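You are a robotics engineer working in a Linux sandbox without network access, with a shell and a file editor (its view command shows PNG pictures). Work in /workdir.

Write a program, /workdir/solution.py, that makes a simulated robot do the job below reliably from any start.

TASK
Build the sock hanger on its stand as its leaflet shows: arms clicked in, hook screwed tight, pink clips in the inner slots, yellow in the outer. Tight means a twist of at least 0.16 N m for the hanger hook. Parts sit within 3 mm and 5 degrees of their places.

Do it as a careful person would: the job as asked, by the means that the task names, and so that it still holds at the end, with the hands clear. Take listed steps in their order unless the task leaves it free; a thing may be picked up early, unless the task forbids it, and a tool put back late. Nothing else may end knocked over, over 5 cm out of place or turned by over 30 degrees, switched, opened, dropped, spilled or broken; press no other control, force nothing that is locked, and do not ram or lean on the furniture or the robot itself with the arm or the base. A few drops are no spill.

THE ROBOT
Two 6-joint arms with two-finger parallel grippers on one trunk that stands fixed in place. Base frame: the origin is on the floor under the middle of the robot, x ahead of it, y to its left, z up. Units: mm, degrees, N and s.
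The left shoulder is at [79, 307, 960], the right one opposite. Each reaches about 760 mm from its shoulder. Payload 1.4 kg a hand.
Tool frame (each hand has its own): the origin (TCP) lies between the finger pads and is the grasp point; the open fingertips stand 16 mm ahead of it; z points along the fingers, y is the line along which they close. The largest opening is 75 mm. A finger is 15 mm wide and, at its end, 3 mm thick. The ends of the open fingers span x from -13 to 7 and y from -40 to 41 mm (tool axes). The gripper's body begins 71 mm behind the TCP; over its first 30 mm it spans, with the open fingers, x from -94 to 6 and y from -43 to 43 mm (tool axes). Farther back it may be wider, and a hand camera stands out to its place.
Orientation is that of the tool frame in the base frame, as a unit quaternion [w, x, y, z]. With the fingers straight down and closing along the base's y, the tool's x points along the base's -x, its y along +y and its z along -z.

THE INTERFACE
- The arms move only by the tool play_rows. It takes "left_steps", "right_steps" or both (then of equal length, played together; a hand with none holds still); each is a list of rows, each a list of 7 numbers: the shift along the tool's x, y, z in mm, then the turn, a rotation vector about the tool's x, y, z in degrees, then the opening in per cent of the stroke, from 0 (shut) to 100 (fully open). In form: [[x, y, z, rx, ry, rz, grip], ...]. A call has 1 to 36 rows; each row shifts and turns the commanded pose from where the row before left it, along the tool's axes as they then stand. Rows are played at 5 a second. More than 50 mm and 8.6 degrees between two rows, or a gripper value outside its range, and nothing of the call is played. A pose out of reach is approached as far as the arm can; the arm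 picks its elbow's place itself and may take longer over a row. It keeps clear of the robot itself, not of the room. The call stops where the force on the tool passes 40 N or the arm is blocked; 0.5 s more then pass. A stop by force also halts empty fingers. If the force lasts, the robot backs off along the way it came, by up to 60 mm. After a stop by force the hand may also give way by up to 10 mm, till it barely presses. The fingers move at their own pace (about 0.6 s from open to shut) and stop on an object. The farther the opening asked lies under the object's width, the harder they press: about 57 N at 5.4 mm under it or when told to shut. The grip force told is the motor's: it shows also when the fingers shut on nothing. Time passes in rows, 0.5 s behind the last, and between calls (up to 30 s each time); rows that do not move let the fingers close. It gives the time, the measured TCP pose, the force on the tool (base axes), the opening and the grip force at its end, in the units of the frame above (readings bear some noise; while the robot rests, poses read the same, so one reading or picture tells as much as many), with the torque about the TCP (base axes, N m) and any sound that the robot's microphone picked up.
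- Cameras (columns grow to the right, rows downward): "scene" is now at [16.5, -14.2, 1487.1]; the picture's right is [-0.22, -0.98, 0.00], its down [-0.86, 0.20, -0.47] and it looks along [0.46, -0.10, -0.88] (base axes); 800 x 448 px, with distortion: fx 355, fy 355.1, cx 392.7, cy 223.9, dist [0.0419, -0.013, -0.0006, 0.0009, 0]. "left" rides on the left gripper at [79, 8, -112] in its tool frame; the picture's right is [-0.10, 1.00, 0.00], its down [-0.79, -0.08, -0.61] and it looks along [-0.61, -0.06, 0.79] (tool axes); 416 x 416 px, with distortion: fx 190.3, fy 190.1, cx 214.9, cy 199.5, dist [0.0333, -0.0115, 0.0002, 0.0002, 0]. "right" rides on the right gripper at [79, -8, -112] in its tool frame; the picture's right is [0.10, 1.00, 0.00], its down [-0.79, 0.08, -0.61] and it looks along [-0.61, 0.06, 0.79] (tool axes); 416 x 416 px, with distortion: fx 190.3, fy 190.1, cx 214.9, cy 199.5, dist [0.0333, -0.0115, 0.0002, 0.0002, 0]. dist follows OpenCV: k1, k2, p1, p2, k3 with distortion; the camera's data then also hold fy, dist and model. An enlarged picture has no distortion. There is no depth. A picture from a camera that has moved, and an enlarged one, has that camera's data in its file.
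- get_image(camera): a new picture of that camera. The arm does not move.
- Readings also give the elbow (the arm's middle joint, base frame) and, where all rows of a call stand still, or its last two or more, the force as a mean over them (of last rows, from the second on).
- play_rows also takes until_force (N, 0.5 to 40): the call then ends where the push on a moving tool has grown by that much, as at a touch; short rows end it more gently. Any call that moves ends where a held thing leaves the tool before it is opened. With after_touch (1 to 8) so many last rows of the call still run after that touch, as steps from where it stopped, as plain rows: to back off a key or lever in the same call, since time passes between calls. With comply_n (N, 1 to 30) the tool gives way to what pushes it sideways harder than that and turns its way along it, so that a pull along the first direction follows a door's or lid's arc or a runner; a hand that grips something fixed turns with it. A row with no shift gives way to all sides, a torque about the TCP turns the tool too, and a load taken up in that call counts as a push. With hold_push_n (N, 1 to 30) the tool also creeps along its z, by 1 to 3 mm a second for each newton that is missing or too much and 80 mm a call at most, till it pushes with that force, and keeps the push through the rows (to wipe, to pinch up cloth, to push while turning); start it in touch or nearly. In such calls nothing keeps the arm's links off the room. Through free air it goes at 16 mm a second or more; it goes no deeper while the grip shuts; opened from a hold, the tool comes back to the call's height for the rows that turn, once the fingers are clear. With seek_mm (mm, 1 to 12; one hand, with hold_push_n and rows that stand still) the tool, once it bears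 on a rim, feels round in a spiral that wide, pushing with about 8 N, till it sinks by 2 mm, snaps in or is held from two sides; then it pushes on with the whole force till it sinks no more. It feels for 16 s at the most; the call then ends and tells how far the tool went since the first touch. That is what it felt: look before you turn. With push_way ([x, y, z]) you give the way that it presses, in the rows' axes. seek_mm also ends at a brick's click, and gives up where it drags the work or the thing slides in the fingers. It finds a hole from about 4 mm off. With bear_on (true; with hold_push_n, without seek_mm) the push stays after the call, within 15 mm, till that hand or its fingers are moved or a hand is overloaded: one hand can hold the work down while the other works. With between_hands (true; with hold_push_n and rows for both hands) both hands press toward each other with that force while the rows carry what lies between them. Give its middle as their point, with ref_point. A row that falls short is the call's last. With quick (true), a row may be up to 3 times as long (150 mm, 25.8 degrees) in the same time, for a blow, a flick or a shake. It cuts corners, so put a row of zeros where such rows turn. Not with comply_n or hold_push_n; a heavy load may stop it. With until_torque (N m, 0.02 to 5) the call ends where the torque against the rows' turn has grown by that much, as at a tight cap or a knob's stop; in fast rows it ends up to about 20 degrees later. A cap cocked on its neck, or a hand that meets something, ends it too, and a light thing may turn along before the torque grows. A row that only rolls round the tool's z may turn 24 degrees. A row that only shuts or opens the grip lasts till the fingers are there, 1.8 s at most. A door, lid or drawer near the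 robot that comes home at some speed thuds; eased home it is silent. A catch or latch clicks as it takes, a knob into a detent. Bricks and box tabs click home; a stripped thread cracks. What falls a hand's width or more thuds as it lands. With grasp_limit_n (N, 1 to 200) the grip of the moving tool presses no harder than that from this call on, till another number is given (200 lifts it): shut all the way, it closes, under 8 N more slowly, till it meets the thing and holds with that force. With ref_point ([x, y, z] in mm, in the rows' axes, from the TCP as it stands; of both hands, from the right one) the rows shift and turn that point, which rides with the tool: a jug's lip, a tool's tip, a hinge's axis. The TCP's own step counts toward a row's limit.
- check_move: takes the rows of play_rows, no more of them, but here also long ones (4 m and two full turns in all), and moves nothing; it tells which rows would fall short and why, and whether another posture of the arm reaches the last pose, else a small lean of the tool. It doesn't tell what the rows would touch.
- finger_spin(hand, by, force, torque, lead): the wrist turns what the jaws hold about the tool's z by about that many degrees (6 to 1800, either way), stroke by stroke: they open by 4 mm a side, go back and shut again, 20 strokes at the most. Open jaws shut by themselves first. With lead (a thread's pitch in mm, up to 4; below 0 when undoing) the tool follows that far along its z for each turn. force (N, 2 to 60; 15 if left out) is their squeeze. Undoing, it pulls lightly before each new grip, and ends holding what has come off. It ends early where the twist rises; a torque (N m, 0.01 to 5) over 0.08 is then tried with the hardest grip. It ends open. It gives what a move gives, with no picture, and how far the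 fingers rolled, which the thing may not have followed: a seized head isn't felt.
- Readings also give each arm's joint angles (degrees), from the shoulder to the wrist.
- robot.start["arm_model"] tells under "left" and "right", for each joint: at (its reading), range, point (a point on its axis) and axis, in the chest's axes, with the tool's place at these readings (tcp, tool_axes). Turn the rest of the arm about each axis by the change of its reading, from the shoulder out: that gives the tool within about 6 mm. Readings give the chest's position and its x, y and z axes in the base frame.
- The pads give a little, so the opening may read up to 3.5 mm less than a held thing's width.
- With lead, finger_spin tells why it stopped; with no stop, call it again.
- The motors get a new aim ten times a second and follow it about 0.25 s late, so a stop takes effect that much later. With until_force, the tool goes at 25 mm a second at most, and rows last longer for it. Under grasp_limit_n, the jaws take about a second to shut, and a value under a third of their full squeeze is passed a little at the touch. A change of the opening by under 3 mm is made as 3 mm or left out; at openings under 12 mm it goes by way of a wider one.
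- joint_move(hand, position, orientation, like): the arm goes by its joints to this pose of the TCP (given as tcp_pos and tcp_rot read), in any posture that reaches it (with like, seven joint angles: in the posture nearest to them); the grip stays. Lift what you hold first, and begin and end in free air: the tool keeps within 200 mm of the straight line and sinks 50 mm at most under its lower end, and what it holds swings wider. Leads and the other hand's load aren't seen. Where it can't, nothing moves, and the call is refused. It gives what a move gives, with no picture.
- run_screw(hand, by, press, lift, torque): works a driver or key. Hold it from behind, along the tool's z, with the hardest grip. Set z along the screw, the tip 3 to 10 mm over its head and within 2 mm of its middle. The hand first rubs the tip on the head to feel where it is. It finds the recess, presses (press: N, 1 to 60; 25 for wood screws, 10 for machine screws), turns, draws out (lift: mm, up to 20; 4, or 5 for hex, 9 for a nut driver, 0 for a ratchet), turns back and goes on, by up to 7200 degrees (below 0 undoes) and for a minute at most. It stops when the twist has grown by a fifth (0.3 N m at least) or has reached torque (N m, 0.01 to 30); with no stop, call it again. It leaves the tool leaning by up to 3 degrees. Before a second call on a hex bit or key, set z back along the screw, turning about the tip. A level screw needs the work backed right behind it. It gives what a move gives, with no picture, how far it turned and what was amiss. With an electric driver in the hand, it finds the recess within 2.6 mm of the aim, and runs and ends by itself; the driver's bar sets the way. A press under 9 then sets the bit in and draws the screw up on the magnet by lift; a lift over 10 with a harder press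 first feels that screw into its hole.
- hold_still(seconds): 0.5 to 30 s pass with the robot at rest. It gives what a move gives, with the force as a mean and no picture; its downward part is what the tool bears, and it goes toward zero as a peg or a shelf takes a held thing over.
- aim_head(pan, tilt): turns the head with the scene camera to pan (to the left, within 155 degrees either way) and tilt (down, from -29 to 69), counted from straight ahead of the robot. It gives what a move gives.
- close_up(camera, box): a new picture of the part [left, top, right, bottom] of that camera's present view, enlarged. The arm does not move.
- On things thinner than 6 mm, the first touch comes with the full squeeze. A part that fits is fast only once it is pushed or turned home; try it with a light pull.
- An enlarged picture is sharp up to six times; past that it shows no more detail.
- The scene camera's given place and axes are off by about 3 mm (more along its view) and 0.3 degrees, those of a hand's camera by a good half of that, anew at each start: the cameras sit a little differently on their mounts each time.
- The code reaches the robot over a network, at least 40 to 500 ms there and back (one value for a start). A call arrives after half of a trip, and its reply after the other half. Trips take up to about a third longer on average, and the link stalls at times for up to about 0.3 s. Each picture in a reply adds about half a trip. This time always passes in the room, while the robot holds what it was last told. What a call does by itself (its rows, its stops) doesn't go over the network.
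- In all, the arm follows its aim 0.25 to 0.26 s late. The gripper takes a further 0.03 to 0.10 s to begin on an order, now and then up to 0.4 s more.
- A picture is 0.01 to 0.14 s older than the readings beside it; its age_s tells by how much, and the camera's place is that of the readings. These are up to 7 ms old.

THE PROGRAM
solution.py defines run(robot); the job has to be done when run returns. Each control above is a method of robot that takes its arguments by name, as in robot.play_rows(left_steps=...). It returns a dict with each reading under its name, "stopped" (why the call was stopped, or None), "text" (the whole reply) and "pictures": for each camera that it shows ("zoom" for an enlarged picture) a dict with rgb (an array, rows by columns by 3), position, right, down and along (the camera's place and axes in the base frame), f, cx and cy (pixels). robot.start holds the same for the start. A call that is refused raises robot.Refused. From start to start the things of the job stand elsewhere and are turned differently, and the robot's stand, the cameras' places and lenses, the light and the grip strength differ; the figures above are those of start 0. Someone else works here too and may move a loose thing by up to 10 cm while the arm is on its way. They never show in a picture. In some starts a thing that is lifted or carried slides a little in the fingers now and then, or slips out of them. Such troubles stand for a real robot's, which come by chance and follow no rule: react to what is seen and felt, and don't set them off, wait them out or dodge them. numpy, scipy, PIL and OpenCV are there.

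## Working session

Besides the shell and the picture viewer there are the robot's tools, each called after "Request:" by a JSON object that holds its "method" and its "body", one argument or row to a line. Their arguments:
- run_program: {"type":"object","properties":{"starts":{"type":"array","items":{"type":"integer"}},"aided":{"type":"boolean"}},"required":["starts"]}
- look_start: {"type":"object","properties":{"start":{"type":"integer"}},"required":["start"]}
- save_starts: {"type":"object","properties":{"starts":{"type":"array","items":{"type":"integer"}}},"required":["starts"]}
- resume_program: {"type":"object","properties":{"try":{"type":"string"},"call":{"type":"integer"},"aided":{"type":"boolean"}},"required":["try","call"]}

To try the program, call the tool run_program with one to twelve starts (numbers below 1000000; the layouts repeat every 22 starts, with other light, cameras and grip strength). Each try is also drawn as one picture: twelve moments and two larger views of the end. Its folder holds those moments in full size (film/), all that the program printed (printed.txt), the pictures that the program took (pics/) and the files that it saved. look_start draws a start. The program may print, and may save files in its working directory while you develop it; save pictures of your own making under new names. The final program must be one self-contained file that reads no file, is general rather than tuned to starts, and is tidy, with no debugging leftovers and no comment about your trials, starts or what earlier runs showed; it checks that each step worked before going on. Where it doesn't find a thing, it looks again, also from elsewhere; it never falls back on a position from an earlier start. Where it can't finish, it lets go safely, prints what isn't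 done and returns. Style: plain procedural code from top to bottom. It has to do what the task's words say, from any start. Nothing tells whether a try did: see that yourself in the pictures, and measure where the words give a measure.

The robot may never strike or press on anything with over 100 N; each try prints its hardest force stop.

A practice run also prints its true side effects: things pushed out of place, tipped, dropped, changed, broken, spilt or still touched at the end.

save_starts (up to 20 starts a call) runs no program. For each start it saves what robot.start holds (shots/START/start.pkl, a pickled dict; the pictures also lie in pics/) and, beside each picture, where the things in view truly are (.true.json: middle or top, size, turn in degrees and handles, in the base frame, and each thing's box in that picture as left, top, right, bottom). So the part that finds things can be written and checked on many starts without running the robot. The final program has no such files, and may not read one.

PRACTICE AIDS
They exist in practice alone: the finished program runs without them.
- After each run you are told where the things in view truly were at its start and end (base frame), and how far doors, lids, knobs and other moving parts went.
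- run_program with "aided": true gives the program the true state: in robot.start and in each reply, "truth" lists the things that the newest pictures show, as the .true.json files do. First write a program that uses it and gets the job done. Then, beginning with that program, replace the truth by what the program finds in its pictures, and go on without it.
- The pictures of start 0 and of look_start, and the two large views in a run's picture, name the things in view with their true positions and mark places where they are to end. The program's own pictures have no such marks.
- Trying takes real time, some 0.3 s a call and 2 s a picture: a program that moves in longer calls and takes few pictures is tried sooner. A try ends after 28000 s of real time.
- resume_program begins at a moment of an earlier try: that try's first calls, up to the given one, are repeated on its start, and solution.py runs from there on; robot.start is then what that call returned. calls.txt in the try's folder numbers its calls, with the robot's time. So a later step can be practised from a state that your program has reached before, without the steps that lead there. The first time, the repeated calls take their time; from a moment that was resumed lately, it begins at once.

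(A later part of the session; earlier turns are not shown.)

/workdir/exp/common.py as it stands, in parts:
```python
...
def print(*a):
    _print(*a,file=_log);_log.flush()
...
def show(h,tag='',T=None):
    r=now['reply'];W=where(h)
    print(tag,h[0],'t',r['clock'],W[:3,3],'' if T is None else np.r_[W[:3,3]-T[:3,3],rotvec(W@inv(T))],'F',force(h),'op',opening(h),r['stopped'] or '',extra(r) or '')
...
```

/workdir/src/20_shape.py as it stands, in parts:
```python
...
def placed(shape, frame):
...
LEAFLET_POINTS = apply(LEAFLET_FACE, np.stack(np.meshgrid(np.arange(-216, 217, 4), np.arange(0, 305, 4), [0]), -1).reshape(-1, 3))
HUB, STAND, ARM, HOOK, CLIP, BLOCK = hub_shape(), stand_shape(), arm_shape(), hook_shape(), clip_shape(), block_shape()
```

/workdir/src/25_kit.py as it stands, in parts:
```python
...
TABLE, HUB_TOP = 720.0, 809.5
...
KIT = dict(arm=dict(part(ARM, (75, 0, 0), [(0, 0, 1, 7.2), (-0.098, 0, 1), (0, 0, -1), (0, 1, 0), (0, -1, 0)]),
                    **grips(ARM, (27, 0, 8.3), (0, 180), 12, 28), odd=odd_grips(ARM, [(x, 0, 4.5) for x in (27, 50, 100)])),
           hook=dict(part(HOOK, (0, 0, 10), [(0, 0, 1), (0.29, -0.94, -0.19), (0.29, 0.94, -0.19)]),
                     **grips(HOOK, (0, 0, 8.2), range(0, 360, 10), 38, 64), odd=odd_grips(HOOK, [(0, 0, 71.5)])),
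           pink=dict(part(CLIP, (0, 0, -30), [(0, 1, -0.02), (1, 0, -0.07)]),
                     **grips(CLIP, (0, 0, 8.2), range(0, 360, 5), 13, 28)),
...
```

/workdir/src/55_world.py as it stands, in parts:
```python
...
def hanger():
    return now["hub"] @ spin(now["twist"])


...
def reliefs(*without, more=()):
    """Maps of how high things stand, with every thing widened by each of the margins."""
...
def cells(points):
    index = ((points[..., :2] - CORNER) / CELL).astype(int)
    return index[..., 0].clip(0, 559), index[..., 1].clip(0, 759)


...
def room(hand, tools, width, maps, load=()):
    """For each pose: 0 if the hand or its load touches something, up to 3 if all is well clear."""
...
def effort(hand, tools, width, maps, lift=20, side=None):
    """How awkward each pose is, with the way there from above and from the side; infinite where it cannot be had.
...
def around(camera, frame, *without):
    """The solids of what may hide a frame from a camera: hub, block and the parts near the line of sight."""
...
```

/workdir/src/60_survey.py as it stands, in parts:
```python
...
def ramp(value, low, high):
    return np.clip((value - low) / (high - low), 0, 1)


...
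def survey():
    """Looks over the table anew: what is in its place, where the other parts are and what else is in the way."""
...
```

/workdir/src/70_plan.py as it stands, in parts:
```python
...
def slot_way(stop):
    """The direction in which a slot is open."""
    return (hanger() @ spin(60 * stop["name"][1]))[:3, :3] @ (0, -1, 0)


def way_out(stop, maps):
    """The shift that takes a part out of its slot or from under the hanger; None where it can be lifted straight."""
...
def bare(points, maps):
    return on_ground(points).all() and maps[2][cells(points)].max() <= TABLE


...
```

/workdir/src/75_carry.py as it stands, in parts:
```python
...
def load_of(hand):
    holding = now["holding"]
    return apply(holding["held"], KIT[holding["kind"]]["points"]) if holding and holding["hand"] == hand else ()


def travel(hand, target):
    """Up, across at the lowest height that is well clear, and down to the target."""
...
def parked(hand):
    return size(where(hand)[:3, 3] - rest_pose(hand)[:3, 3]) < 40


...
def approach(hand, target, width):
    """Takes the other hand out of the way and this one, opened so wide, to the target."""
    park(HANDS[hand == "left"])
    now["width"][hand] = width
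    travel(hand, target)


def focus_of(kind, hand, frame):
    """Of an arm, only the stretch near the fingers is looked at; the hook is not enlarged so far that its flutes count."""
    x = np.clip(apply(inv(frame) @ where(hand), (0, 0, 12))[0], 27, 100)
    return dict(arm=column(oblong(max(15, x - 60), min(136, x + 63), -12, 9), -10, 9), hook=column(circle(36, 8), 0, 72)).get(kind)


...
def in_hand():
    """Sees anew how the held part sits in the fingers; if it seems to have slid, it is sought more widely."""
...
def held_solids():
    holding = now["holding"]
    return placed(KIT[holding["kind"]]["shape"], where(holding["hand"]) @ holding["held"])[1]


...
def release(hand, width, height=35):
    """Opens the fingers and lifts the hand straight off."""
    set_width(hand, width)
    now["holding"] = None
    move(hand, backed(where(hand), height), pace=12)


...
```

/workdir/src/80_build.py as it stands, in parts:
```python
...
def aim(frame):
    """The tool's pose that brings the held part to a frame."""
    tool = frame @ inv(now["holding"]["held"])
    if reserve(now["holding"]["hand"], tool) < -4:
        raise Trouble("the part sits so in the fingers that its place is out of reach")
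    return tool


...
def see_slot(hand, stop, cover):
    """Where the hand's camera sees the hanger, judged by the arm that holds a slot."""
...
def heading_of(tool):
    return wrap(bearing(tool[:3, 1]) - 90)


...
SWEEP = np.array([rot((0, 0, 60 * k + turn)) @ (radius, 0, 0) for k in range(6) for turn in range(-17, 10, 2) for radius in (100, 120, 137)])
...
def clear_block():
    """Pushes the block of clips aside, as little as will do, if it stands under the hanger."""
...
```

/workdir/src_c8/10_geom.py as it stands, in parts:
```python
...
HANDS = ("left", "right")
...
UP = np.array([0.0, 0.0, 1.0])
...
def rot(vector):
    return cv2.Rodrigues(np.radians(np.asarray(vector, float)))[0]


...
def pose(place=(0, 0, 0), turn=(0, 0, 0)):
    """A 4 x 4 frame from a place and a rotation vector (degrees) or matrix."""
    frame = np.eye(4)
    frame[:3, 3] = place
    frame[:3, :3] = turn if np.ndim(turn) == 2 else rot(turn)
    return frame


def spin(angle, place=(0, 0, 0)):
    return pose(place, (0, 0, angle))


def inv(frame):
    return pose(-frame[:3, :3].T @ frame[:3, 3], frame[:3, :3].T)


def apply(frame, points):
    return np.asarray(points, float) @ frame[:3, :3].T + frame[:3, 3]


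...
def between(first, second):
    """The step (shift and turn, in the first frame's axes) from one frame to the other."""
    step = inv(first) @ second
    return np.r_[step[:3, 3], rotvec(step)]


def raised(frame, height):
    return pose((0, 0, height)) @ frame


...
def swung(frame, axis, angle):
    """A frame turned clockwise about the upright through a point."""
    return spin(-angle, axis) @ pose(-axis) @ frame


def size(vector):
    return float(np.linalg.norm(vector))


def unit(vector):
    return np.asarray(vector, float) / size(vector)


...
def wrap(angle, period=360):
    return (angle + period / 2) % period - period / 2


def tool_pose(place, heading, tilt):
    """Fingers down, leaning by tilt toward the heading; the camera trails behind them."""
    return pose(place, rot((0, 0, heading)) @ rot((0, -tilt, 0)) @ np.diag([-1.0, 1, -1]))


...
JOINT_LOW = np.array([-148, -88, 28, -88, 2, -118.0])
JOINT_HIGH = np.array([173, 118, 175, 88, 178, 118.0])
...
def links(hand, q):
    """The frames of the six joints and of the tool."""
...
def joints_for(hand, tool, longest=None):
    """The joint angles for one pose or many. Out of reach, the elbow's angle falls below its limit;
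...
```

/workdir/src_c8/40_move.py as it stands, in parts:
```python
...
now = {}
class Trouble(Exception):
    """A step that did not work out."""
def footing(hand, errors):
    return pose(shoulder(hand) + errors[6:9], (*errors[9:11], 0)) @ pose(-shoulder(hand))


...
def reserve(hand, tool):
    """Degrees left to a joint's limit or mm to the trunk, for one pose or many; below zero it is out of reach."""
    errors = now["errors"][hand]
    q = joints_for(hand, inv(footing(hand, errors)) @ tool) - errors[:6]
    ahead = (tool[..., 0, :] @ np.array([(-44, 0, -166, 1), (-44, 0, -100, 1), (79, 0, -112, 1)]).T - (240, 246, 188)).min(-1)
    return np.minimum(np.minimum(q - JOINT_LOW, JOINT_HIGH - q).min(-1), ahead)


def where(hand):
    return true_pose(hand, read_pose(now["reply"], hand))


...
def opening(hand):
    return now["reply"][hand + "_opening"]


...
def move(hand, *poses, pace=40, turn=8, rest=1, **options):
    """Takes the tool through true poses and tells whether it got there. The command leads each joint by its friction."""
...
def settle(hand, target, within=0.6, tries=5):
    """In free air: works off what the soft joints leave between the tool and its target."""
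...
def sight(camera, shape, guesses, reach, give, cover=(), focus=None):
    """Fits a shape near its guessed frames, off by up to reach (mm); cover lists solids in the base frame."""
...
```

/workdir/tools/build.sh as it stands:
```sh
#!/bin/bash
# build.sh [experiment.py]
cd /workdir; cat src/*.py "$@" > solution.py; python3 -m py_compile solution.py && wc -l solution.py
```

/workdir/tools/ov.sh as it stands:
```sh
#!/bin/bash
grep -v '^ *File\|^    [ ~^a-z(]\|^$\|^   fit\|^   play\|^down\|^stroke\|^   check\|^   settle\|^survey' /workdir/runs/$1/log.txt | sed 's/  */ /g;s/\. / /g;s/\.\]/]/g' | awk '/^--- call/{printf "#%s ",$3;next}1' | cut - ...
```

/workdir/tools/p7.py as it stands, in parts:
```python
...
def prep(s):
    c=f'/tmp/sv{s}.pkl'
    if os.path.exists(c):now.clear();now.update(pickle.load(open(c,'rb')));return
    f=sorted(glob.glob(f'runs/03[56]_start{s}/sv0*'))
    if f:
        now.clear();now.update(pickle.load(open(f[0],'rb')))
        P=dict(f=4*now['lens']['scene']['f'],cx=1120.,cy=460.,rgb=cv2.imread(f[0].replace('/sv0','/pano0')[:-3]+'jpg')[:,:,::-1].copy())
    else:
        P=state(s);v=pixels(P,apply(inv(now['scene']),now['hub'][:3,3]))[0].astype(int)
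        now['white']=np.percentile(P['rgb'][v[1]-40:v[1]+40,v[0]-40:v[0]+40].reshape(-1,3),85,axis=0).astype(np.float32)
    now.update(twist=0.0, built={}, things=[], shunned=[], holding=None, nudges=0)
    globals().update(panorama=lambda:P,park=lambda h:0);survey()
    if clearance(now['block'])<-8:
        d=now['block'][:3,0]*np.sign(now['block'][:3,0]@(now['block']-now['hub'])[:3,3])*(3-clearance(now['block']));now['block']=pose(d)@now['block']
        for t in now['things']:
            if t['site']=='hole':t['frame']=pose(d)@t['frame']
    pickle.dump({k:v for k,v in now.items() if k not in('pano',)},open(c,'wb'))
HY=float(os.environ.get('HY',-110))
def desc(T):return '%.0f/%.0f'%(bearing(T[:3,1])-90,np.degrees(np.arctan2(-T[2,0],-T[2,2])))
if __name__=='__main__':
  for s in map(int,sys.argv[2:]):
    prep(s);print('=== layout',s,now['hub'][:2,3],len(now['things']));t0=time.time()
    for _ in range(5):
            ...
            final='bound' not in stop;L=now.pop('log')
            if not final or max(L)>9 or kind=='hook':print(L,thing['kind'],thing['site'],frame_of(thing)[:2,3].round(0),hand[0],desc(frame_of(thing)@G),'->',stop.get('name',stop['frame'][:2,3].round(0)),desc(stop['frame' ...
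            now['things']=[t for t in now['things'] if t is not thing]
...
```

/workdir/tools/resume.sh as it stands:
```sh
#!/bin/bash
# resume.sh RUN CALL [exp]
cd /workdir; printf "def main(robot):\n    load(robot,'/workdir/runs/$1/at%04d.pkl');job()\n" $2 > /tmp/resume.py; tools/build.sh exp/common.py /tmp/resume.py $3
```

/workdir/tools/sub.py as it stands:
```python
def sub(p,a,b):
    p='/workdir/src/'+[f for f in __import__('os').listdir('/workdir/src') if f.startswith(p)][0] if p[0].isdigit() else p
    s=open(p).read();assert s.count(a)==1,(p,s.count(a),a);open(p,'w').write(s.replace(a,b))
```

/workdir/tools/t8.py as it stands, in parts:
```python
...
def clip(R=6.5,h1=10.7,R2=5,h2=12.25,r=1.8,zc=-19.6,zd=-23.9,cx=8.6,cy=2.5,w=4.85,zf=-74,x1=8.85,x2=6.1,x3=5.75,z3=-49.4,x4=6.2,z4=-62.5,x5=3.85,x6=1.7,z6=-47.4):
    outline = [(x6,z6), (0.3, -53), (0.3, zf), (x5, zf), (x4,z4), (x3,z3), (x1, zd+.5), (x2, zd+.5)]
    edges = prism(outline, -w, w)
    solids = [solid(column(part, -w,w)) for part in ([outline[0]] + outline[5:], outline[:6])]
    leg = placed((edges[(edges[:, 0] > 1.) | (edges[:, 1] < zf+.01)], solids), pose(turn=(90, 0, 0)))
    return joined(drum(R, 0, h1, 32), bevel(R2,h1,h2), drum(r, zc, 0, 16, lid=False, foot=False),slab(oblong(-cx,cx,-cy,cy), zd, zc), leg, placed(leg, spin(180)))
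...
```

```bash
cd /workdir; cat > /tmp/ed.py <<'E'
import sys;sys.path.insert(0,'tools')
from sub import sub
def cut(p,a,b,new):
    import os
    p='/workdir/src/'+[f for f in os.listdir('/workdir/src') if f.startswith(p)][0]
    s=open(p).read();i=s.index(a);j=s.index(b,i);open(p,'w').write(s[:i]+new+s[j:])
sub('10','import functools\n','import functools\nimport heapq\n')
cut('75','def travel(','def parked(','''def travel(hand, target):
    """Takes the tool to the target, well clear of everything. An empty hand goes high; a held part stays low."""
    start, maps, errors = where(hand), reliefs(), now["errors"][hand]
    base, width, load = footing(hand, errors), max(opening(hand), now["width"][hand]), load_of(hand)
    heights = np.arange(min(start[2, 3], target[2, 3]), 1070, 20)
    ends = np.array([[joints_for(hand, inv(base) @ raised(tool, height - tool[2, 3]), 509) for tool in (start, target)] for height in heights])
    ends = ends.clip(JOINT_LOW + 2 + errors[:6], JOINT_HIGH - 2 + errors[:6])
    count = int(np.ptp(ends, axis=1).max() / 4) + 2
    grid = np.array([[base @ links(hand, q)[-1] for q in np.linspace(*pair, count)] for pair in ends])
    first, last = ((abs(heights - tool[2, 3]).argmin(), i) for tool, i in ((start, 0), (target, count - 1)))
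    grid[first], grid[last] = start, target
    cost = np.array([[np.array([1000, 20, 4, 0])[room(hand, raised(row, drop), width, maps, load)] for row in grid] for drop in (0, -12)])
    cost = cost + 0.02 * (grid[..., 2, 3] - TABLE if len(load) else np.maximum(0, 900 - grid[..., 2, 3]))
    queue, reached = [(0, [first])], set()
    while queue[0][1][-1] != last:
        total, path = heapq.heappop(queue)
        if path[-1] not in reached:
            reached.add(path[-1])
            for up, on in ((1, 0), (-1, 0), (0, 1), (1, 1), (-1, 1)):
                k, i = path[-1][0] + up, path[-1][1] + on
                if 0 <= k < len(heights) and i < count:
                    heapq.heappush(queue, (total + cost[on, k, i] + abs(up) * (1 + 2 * on), path + [(k, i)]))
    print("   way", round(queue[0][0]), [int(grid[node][2, 3]) for node in queue[0][1][::4]], max(cost[0][node] for node in queue[0][1]).round())
    if not move(hand, *[grid[node] for node in queue[0][1][1:]]):
        raise Trouble("the %s hand stopped on its way: %s" % (hand, now["reply"]["stopped"]))


''')
cut('80','def into_slot(','def heading_of(','''def into_slot(hand, stop):
    """Slides a clip's stem into its slot from the side, lets its head down on the arm and checks its seat.

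    The hanger turns away from the push until its play on the stand is used up."""
    def tool(hub, out, up):
        return pose(slot_way(stop) * out + UP * up) @ aim(hub @ stop["local"])

    outs = way_out(stop, None) @ slot_way(stop) + np.array([7, 3.5, 0])
    clear = outs[(effort(hand, np.array([tool(hanger(), out, 6) for out in outs]), 20, reliefs(), 74) - outs / 2).argmin()]
    travel(hand, tool(hanger(), clear, 80))
    in_hand()
    hub = see_slot(hand, stop, held_solids())
    settle(hand, tool(hub, clear, 80), 1.2)
    try:
        slide_clip(hand, tool(hub, clear, 6), pace=12)
        in_hand()
        for out in (19, 14):
            hub = see_slot(hand, stop, held_solids())
            settle(hand, tool(hub, out, 6), 0.6)
        slide_clip(hand, tool(hub, 7, 6), tool(hub, 1, 6))
        hub, depth = hub @ spin(max(0, PLAY - now["twist"])), -1.5
        now["twist"] = max(PLAY, now["twist"])
        for _ in range(3):
            slide_clip(hand, tool(hub, depth, 6))
            hub = see_slot(hand, stop, held_solids())
            short = (where(hand) - tool(hub, 0, 6))[:3, 3] @ slot_way(stop)
            print("short", round(short, 1), round(now["twist"], 1), between(hub @ stop["local"], where(hand) @ now["holding"]["held"]))
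            if short < 0.6:
                break
            depth = max(-4.5, depth - short)
        slide_clip(hand, tool(hub, -1.2, 0.5))
    except Trouble:
        move(hand, tool(hub, 0, 6) if short_of_slot(hand, stop) else where(hand), tool(hub, clear, 6), pace=5)
        raise
    release(hand, 26, 25)
    now["things"].append(stop)
    hub = see_slot(hand, stop, placed(CLIP, hub @ stop["local"])[1])
    fit = sight(hand, CLIP, perches(hub @ stop["local"], stop), 8, (3, 3, 1, 3, 3, 2), around(hand, hub @ stop["local"], stop))
    miss = between(hub @ stop["local"], fit["frame"])
    print("seat", miss, round((hub @ stop["local"])[:3, :3] @ miss[:3] @ slot_way(stop), 1), round(fit["share"], 2), round(now["twist"], 1))
    if fit["share"] < 0.5:
        raise Trouble("a clip is not seen in its slot")
    if size(miss[:2]) > 2.5 or size(miss[3:]) > 5:
        stop["local"] = inv(hub) @ fit["frame"]
    elif "bound" not in stop:
        now["built"][stop["name"]] = now["things"].pop()


''')
sub('80','''        move(hand, tool(hub, 0, 6) if short_of_slot(hand, stop) else where(hand), tool(hub, clear, 6), pace=5)
''','''        if now["holding"]["thick"][0] < opening(hand):
            move(hand, raised(where(hand), max(0, (tool(hub, 0, 6) - where(hand))[2, 3])), tool(hub, clear, 6), pace=5)
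''')
sub('80','''def into_slot(''','''def slide_clip(hand, *poses, pace=3):
    if not move(hand, *poses, pace=pace):
        raise Trouble("a clip did not get into its slot: %s" % now["reply"]["stopped"])


def into_slot(''')
sub('70','''def slot_way(stop):
    """The direction in which a slot is open."""
    return (hanger() @ spin(60 * stop["name"][1]))[:3, :3] @ (0, -1, 0)


''','')
sub('55','''def frame_of(thing):''','''def slot_way(stop):
    """The direction in which a slot is open."""
    return (hanger() @ spin(60 * stop["name"][1]))[:3, :3] @ (0, -1, 0)


def perches(frame, stop):
    """A clip's frame, and as it may hang with its head on the ramps at the slot's mouth."""
    return [pose(frame[:3, 3], rot(np.cross(slot_way(stop), UP) * tilt) @ frame[:3, :3]) for tilt in (0, 8, 16, -8)]


def frame_of(thing):''')
sub('55','SLOT_RADIUS = dict(pink=76, yellow=125)\n','SLOT_RADIUS, PLAY = dict(pink=76, yellow=125), 5.7\n')
sub('80','-now["twist"] - 5.7 *','-now["twist"] - PLAY *')
sub('75','''    turns = (0,) if reach < 5 or upright else (0, -4, 4) if kind == "arm" else (0, -10, 10)
    fit = sight(hand, KIT[kind]["shape"], [swung(frame, pivot, turn) for turn in turns], reach,
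                (4, 4, 1, 1, 1, 0.2) if upright else (4, 4, 3, 2, 2, 4), around(hand, frame, thing), focus_of(kind, hand, frame))
    if fit["share"] < 0.55 or''','''    turns = (0,) if reach < 5 or upright else (0, -4, 4) if kind == "arm" else (0, -10, 10)
    guesses = perches(frame, thing) if thing["site"] == "slot" else [swung(frame, pivot, turn) for turn in turns]
    fit = sight(hand, KIT[kind]["shape"], guesses, reach, (4, 4, 1, 1.5, 1.5, 0.2) if upright else (4, 4, 3, 2, 2, 4),
                around(hand, frame, thing), focus_of(kind, hand, frame))
    if fit["share"] < (0.55 if reach > 5 else 0.45) or''')
# pushes
cut('80','def clearance(','# ---------------------------------------------------------------- the job','''def clearance(name, frame):
    """How far the block or the leaflet keeps from where arms and hanging clips will be."""
    x, y, _ = apply(inv(frame) @ now["hub"], SWEEP).T
    return (np.maximum(x * np.sign(x.mean()) - 40, abs(y) - 130) if name == "block" else 15 - y).min()


def pushed(frame, radius, spot, way):
    """Where a thing slides, whose weight rests about that radius out, when a fingertip pushes a spot of it a short way."""
    way = (way @ frame[:3, :3])[:2]
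    shift = (radius ** 2 * way + spot * (spot @ way)) / (radius ** 2 + spot @ spot)
    return frame @ spin(np.degrees(spot[0] * shift[1] - spot[1] * shift[0]) / radius ** 2, (*shift, 0))


def plan_push(name, home):
    """The push that clears the hanger and leaves the thing nearest to its home: hand, first pose and way."""
    frame, maps, pushes = now[name], reliefs(), []
    rim = np.array([(x, y, 0) for x in (-48, 48) for y in range(-138, 139, 6)] + [(x, y, 0) for x in range(-48, 49, 6) for y in (-138, 138)])
    radius, sides = PUSHES[name]
    for spot, way in sides:
        way, moved = frame[:3, :3] @ way, frame
        for distance in range(5, 100, 5):
            moved = pushed(moved, radius, np.array(spot[:2]), 5 * way)
            points, off, turn = apply(moved, rim), size(moved[:2, 3] - home[:2, 3]), abs(wrap(between(home, moved)[5], 180))
            fresh = (abs(apply(inv(frame), points)[:, :2]) - (46, 136)).max(1) > 0
            if turn > 25 or name == "block" and maps[0][cells(points[fresh])].max(initial=0) > TABLE:
                break
            if clearance(name, moved) > clearance(name, frame) + 2:
                pushes.append((max(0, 6 - clearance(name, moved)) * 2 + off / 2 + turn / 3, spot, way, distance, moved))
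    tips = np.array([tool_pose((0, 0, 0), heading, tilt) @ pose((0, 0, -13)) for heading in range(-150, 151, 15) for tilt in range(0, 65, 10)])
    best = (np.inf,)
    for cost, spot, way, distance, moved in sorted(pushes, key=lambda push: push[0]):
        if cost < best[0]:
            firsts = pose(apply(frame, spot) - 17 * way) @ tips
            for hand in HANDS:
                ends = pose(way * distance) @ firsts
                total = cost + 2 * effort(hand, firsts, 0, maps, 60)
                total[(reserve(hand, pose(12 * way) @ ends) < 5) | (room(hand, frame @ inv(moved) @ ends, 0, maps) < 2)] = np.inf
                best = min(best, (total.min(), hand, firsts[total.argmin()], way * (distance + 11)), key=lambda push: push[0])
    return best[1:]


def push_aside(name):
    """Pushes the block of clips or the leaflet aside, as little as will do, if it stands under the hanger."""
    home = now[name]
    for _ in range(5):
        print(name, round(clearance(name, now[name]), 1), between(home, now[name])[[0, 1, 5]])
        push = plan_push(name, home) if clearance(name, now[name]) < 1 else ()
        if not push:
            break
        hand, first, way = push
        approach(hand, raised(first, 25), 0)
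        if move(hand, first, pace=10):
            move(hand, pose(way) @ first, pace=5, until_force=22)
        show(hand, "pushed", pose(way) @ first)
        move(hand, pose(-10 * unit(way)) @ where(hand), pose(-10 * unit(way) + 60 * UP) @ where(hand), pace=20)
        survey()


''')
sub('80','''def clearance(''','''PUSHES = dict(block=(72, [((40 * s, y, 15), (-s, 0, 0)) for s in (1, -1) for y in range(-110, 111, 10)]
                     + [((x, 130 * s, 15), (0, -s, 0)) for s in (1, -1) for x in (-20, 0, 20)]),
              leaflet=(115, [((x, height * np.tan(np.pi / 6), height), (0, 1, 0)) for x in range(-160, 161, 20) for height in (35, 70)]))


def clearance(''')
sub('80','''137)])


PUSHES''','''137)])
PUSHES''')
sub('80','    clear_block()\n','    push_aside("leaflet")\n    push_aside("block")\n')
sub('70','''        stops += [dict(kind=kind, site="table", frame=frame) for frame in frames if bare(apply(frame, KIT[kind]["points"]), maps)]
''','''        stops += [dict(kind=kind, site="table", frame=frame, strain=3 * ramp((inv(now["table"]) @ frame)[0, 3], -190, -290))
                  for frame in frames if bare(apply(frame, KIT[kind]["points"]), maps)]
''')
E
python3 /tmp/ed.py; sed -i "s/clearance(now\['block'\])/clearance('block',now['block'])/g" tools/p7.py; cat >> tools/sub.py <<'E'
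def cut(p,a,b,new):
    import os
    p='/workdir/src/'+[f for f in os.listdir('/workdir/src') if f.startswith(p)][0]
    s=open(p).read();i=s.index(a);j=s.index(b,i) if b else len(s);open(p,'w').write(s[:i]+new+s[j:])
E
cat > /tmp/m.py <<'E'
__name__='x';exec(open('/workdir/tools/p7.py').read())
for s in range(22):
    prep(s);c=clearance('leaflet',now['leaflet'])
    if c<8:
        p=plan_push('leaflet',now['leaflet']);print(s,round(c),p and (p[0],apply(inv(now['leaflet']),p[1][:3,3]).round(),desc(p[1]),round(size(p[2]))))
E
python3 /tmp/m.py
```

```text
load 4.0 897
2 0 ('right', array([42., 12., 76.]), '15/60', 21)
5 -29 ('right', array([23., 13., 77.]), '15/60', 36)
6 2 ('left', array([-148.,   16.,   76.]), '-45/60', 16)
14 -14 ('right', array([160.,  -5.,  45.]), '-15/40', 41)
18 -25 ('right', array([-20.,  12.,  77.]), '15/60', 26)
```

```bash
cd /workdir; python3 - <<'E'
s=open('/workdir/tools/p7.py').read()
s=s.replace("    pickle.dump({k:v","    pickle.dump({k:v").replace("prep(s);print('=== layout'","prep(s);fixleaf();print('=== layout'").replace("def desc",'''def fixleaf():
    c=clearance('leaflet',now['leaflet'])
    if c<1:
        d=now['leaflet'][:3,1]*(2-c);now['leaflet']=pose(d)@now['leaflet'];now['clutter'][:len(LEAFLET_POINTS)]+=d
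def desc''')
s=s.replace("            if not final or max(L)>9 or kind=='hook':print","            if (not final or max(L)>9 or kind=='hook') and kind in os.environ.get('SHOW','arm hook pink yellow'):print")
open('/workdir/tools/p7.py','w').write(s)
E
export SHOW="pink yellow"; (timeout 570 python3 tools/p7.py yellow 2 5 > /tmp/o1 2>&1 &) ; timeout 570 python3 tools/p7.py yellow 18 21 > /tmp/o2 2>&1; sleep 5; cat /tmp/o1 /tmp/o2
```

```text
load 4.6 897
=== layout 2 [605.35 -68.71] 19
[inf, 0.3, 0.0, 0.0, 0.0, 2.3] pink hole [ 518. -212.] r -27/50 -> ('pink', 5) 40/50  
[17.2, 0.2, 0.0, 0.0, 0.0] pink hole [ 556. -261.] r -12/25 -> ('pink', 3) 0/25  VIA
[10.2, 0.2, 0.0, 0.0, 0.0] pink slot [ 543. -113.] l -10/85 -> ('pink', 0) -70/85  
[10.2, 0.1, 0.0, 0.0, 0.0, 2.0] yellow hole [ 425. -245.] l -2/75 -> ('yellow', 0) -50/75  
63 s
=== layout 5 [606.34 -20.51] 19
fetch -1.4 arm [611. 281.] left [27. -1.  7.] [ 0.27 -0.83] -> [563. 348.] 6 [ 0.26 -0.88] 1
[17.7, 0.2, 0.1, 0.0, 0.0, 1.3] pink hole [ 412. -183.] r 9/40 -> ('pink', 2) 40/40  VIA
54 s
load 4.6 897
=== layout 18 [608.47 -65.27] 19
[inf, 0.4, 0.0, 0.0, 0.0, 2.8] pink hole [ 444. -247.] r -3/45 -> ('pink', 5) 45/45  
[16.6, 0.3, 0.0, 0.0, 0.0] pink hole [ 358. -266.] r -18/26 -> ('pink', 3) -25/25  VIA
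[9.6, 0.2, 0.0, 0.0, 0.0] pink slot [ 547. -109.] l -10/75 -> ('pink', 0) -70/75  
[10.5, 0.3, 0.0, 0.0, 0.0, 2.1] yellow hole [ 573. -219.] r -33/26 -> ('yellow', 3) 80/25  VIA
80 s
=== layout 21 [609.54 -64.13] 19
[20.2, 0.3, 0.0, 0.0, 0.0, 1.3] pink hole [ 434. -224.] r 14/26 -> ('pink', 3) 25/25  VIA
33 s
```

```bash
cd /workdir; tools/resume.sh 037_start2 680
```

```text
2027 solution.py
```

Request:
{"method": "resume_program", "body": {
  "try": "037_start2",
  "call": 680
}}

```text
start 2: the program ran to its end; ended at 1798 s after 502 calls; force stops 0; side effects: none; picture: runs/038_start2/film.png
truly, at the start (base frame, mm): hanger arm middle [368.0, -17.0, 738.0], turned -59.0 degrees; pink hanger clip middle [344.0, -191.0, 769.0], turned -97.0 degrees; yellow hanger clip middle [339.0, -235.0, 769.0], turned -97.0 degrees; hanger arm middle [409.0, 8.0, 738.0], turned -59.0 degrees; pink hanger clip middle [383.0, -240.0, 769.0], turned -97.0 degrees; yellow hanger clip middle [388.0, -196.0, 769.0], turned -97.0 degrees; hanger arm middle [450.0, 32.0, 738.0], turned -59.0 degrees; pink hanger clip middle [432.0, -202.0, 769.0], turned -97.0 degrees; yellow hanger clip middle [426.0, -246.0, 769.0], turned -97.0 degrees; hanger arm middle [491.0, 57.0, 738.0], turned -59.0 degrees; pink hanger clip middle [470.0, -251.0, 769.0], turned -97.0 degrees; yellow hanger clip middle [475.0, -207.0, 769.0], turned -97.0 degrees; hanger arm middle [532.0, 82.0, 738.0], turned -59.0 degrees; pink hanger clip middle [519.0, -213.0, 769.0], turned -97.0 degrees; yellow hanger clip middle [514.0, -256.0, 769.0], turned -97.0 degrees; hanger arm middle [574.0, 107.0, 738.0], turned -59.0 degrees
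truly, at the end (base frame, mm): hanger arm middle [604.0, -145.0, 810.0], turned -89.0 degrees; pink hanger clip middle [604.0, 6.0, 788.0], turned -90.0 degrees; yellow hanger clip middle [497.0, -133.0, 788.0], turned -150.0 degrees; hanger arm middle [540.0, -31.0, 810.0], turned 150.0 degrees; pink hanger clip middle [540.0, -108.0, 788.0], turned -150.0 degrees; yellow hanger clip middle [605.0, 55.0, 788.0], turned -91.0 degrees; hanger arm middle [671.0, -33.0, 810.0], turned 30.0 degrees; pink hanger clip middle [606.0, -146.0, 788.0], turned -90.0 degrees; yellow hanger clip middle [714.0, -7.0, 788.0], turned -151.0 degrees; hanger arm middle [539.0, -107.0, 810.0], turned -149.0 degrees; pink hanger clip middle [540.0, -32.0, 788.0], turned -29.0 degrees; yellow hanger clip middle [714.0, -132.0, 788.0], turned -31.0 degrees; hanger arm middle [606.0, 6.0, 810.0], turned 90.0 degrees; pink hanger clip middle [672.0, -107.0, 788.0], turned -31.0 degrees; yellow hanger clip middle [497.0, -9.0, 788.0], turned -30.0 degrees; hanger arm middle [670.0, -109.0, 810.0], turned -30.0 degrees
['']
calls 1182 real 1108 built 19
```

```bash
cd /workdir; sed -i 's/\\|^   settle\\|/\\|^   settle\\|^   way\\|^   leaflet\\|^leaflet\\|^block\\|/' tools/ov.sh; tools/ov.sh 038_start2; grep "way" runs/038_start2/log.txt | awk '$NF>15' | head -20; grep -c . runs/038_start2/log.txt; grep "play#" runs/038_start2/log.txt | cut -c1-200 | head
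```

```text
pushed r t 1096.9 [ 778.16 -217.47 796.67] [ 2.04 1.17 2.81 0.1 -0.66 0.04] F [-14.1 -0.8 2.5] op 0.0 
#703 1105.8 pink hole [ 518 -218 800] right -> slot ('pink', 5) 40 50 [inf, 0.3, 0.0, 0.0, 0.0, 2.3]
short 0.4 6.4 [ 0.62 0.26 6.95 -0.44 -0.03 -0.54]
seat [-0.03 0.92 1.06 1.35 -0.6 -0.94] 0.9 0.83 6.9
#740 1167.3 pink hole [ 555 -268 800] right -> slot ('pink', 3) via 22 25 [15.5, 0.2, 0.0, 0.0, 0.0]
short -0.7 7.0 [-0.67 -0.09 4.64 0.08 -0.06 0.07]
seat [-0.56 0 1.67 -0.25 0.04 0.12] -0.5 0.92 6.0
#769 1207.9 pink slot [ 544 -113 818] left -> slot ('pink', 0) -69 75 [9.6, 0.2, 0.0, 0.0, 0.0]
short -3.6 4.7 [ 0.37 3.57 4.23 -0.28 -0.2 0.02]
seat [ 0.38 -1.47 0.68 3.04 -0.79 3 ] 1.5 0.53 4.8
#803 1263.2 pink hole [ 344 -192 799] left -> slot ('pink', 1) -25 45 [0.3, 0.0, 0.0, 0.0]
short -2.6 4.5 [ 0.28 2.43 6.16 -0.41 0.25 0.79]
seat [-0.62 1.12 0.77 1.28 -1.24 1.7 ] -1.1 0.82 3.2
#835 1305.8 pink hole [ 468 -255 800] right -> slot ('pink', 2) 63 35 [0.0, 0.0, 0.0]
short -3.3 4.6 [-0.08 3.14 7.06 -0.28 -0.09 0.85]
seat [-1.14 1.13 1.63 1.3 0.4 0.32] -1.1 0.85 3.5
#866 1353.1 pink hole [ 431 -205 800] right -> slot ('pink', 4) 3 30 [0.0, 0.0]
short 0.8 6.3 [ 0.47 0.9 6 0.35 -0.23 -0.73]
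short 0.6 6.9 [ 0.48 0.84 5.09 0.77 -0.09 -0.35]
seat [-0.07 0.1 1.25 0.91 0.07 -0.31] 0.1 0.91 6.1
#904 1399.8 pink hole [ 381 -242 799] right -> slot ('pink', 3) 11 25 [0.0]
short 0.1 7.1 [-0.98 -0.08 5.36 -0.15 0.83 -0.48]
seat [-0.32 -0.51 1.68 -0.25 0.97 -2.81] -0.5 0.79 6.4
#947 1449.5 yellow hole [ 424 -248 800] left -> slot ('yellow', 0) -55 80 [9.7, 0.1, 0.0, 0.0, 0.0, 1.4]
short -3.3 5.0 [ 0.66 -3.4 4.5 -0.12 0.05 0.57]
seat [-0.66 -0.79 0.39 -0.51 -0.07 -1.49] -0.8 0.88 5.1
#984 1517.4 yellow hole [ 474 -211 800] right -> slot ('yellow', 5) 20 55 [0.1, 0.0, 0.0, 0.0, 1.4]
short -0.9 6.4 [-0.75 0.82 5.03 0.09 -0.08 -0.35]
seat [ 0.96 1.78 -0.38 -1.96 1.95 -0.86] -1.8 0.8 6.3
#1023 1577.9 yellow hole [ 387 -198 800] left -> slot ('yellow', 1) -24 40 [0.1, 0.0, 0.0, 0.0]
short -3.0 4.6 [-0.9 -2.65 6.91 0.63 -0.07 2.03]
seat [-0.24 -1.87 1.25 -1.31 1.27 1.13] -1.9 0.86 3.7
#1054 1627.7 yellow hole [ 561 -224 801] right -> slot ('yellow', 4) 29 30 [0.0, 0.0, 0.0]
short 0.3 6.6 [ 0.07 -0.38 7.53 -0.37 -0.11 0.05]
seat [-0.28 -0.38 0.98 -1.49 -1.05 -2.2 ] 0.4 0.9 5.6
#1087 1673.6 yellow hole [ 511 -261 801] right -> slot ('yellow', 2) 51 25 [0.0, 0.0]
short -2.5 5.0 [ 0.3 -2.32 5.44 0.44 -0.49 1.03]
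seat [ 0.59 -0.81 0.54 -1.41 -0.05 1.29] -0.8 0.88 4.8
#1117 1711.1 yellow hole [ 337 -235 800] right -> slot ('yellow', 3) -30 25 [0.0]
short 0.4 6.5 [-0.04 -0.38 6.53 -0.22 -0.42 -0.1 ]
seat [-0.02 -0.71 1.18 -1.43 -1.05 -0.39] 0.7 0.91 5.5
straighten 4.188649976621492
straighten 0.6384539671723519
LEFT []
   way 256 [835, 915, 950, 1005, 1021, 1021, 950] 24.0
   way 94 [858, 938, 939, 938] 24.0
   way 158 [848, 922, 935, 932, 952, 956, 943] 24.0
331
```

View /workdir/runs/038_start2/film.png

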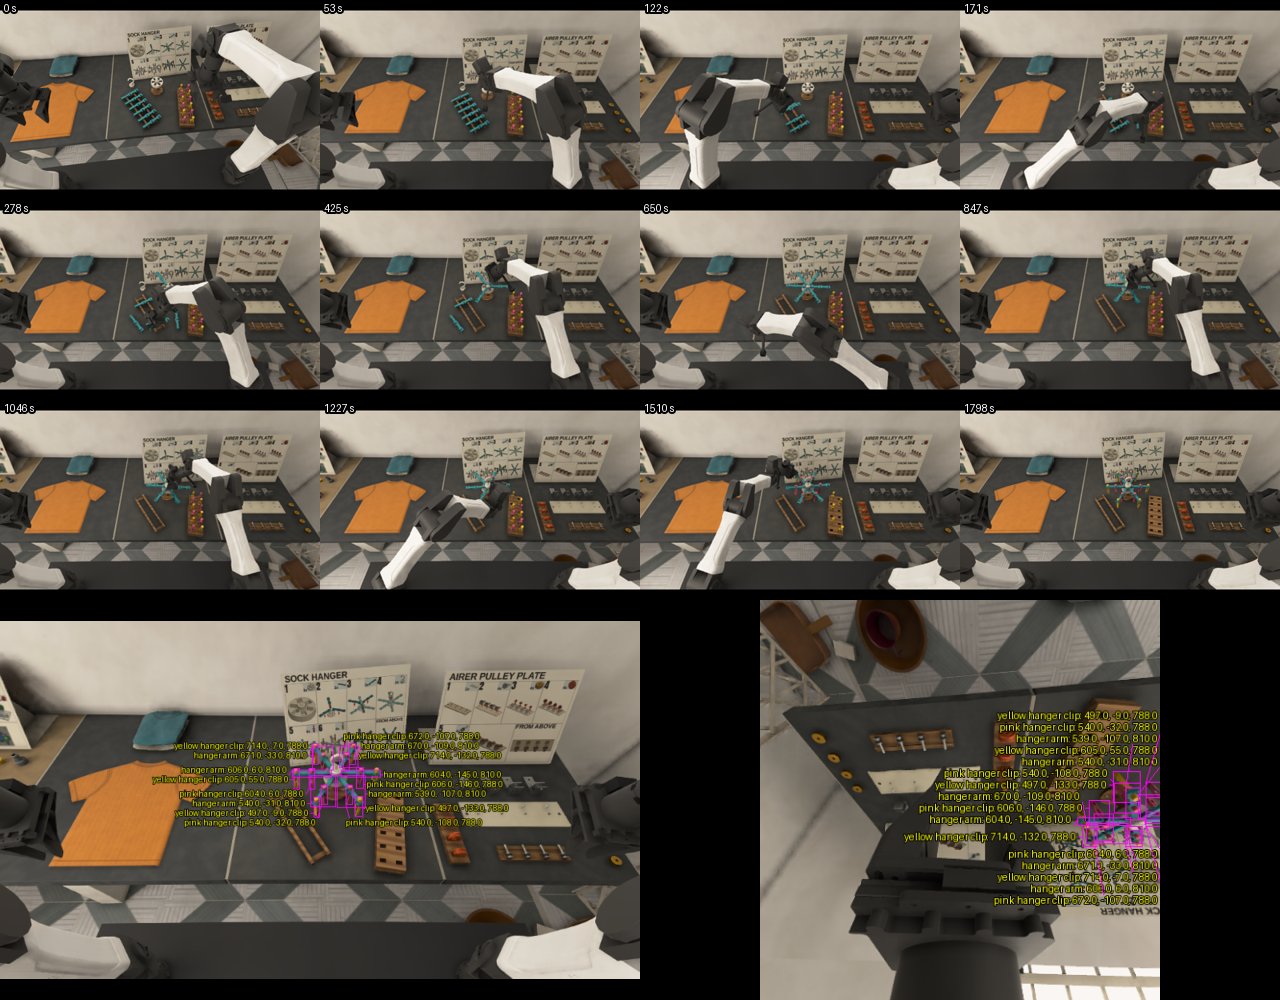

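```bash
cd /workdir; grep "^leaflet" runs/038_start2/log.txt | head -3; cat > /tmp/ed.py <<'E'
import sys;sys.path.insert(0,'tools')
from sub import *
cut('80','        hub, depth = hub @ spin(max(0, PLAY','    except Trouble:','''        hub = hub @ spin(max(0, PLAY - now["twist"]))
        now["twist"] = max(PLAY, now["twist"])
        for _ in range(3):
            inside = tool(hub, -1.5, 6)
            slide_clip(hand, inside)
            hub = see_slot(hand, stop, held_solids())
            short = (where(hand) - tool(hub, 0, 6))[:3, 3] @ slot_way(stop)
            print("short", round(short, 1), round(now["twist"], 1))
            if short < 1:
                break
        slide_clip(hand, raised(inside, -5.8))
''')
E
python3 /tmp/ed.py; tools/build.sh exp/common.py
```

```text
leaflet -0.1 [0. 0. 0.]
leaflet 12.2 [ 8.5  17.26  3.15]
leaflet 10.5 [0. 0. 0.]
2025 solution.py
```

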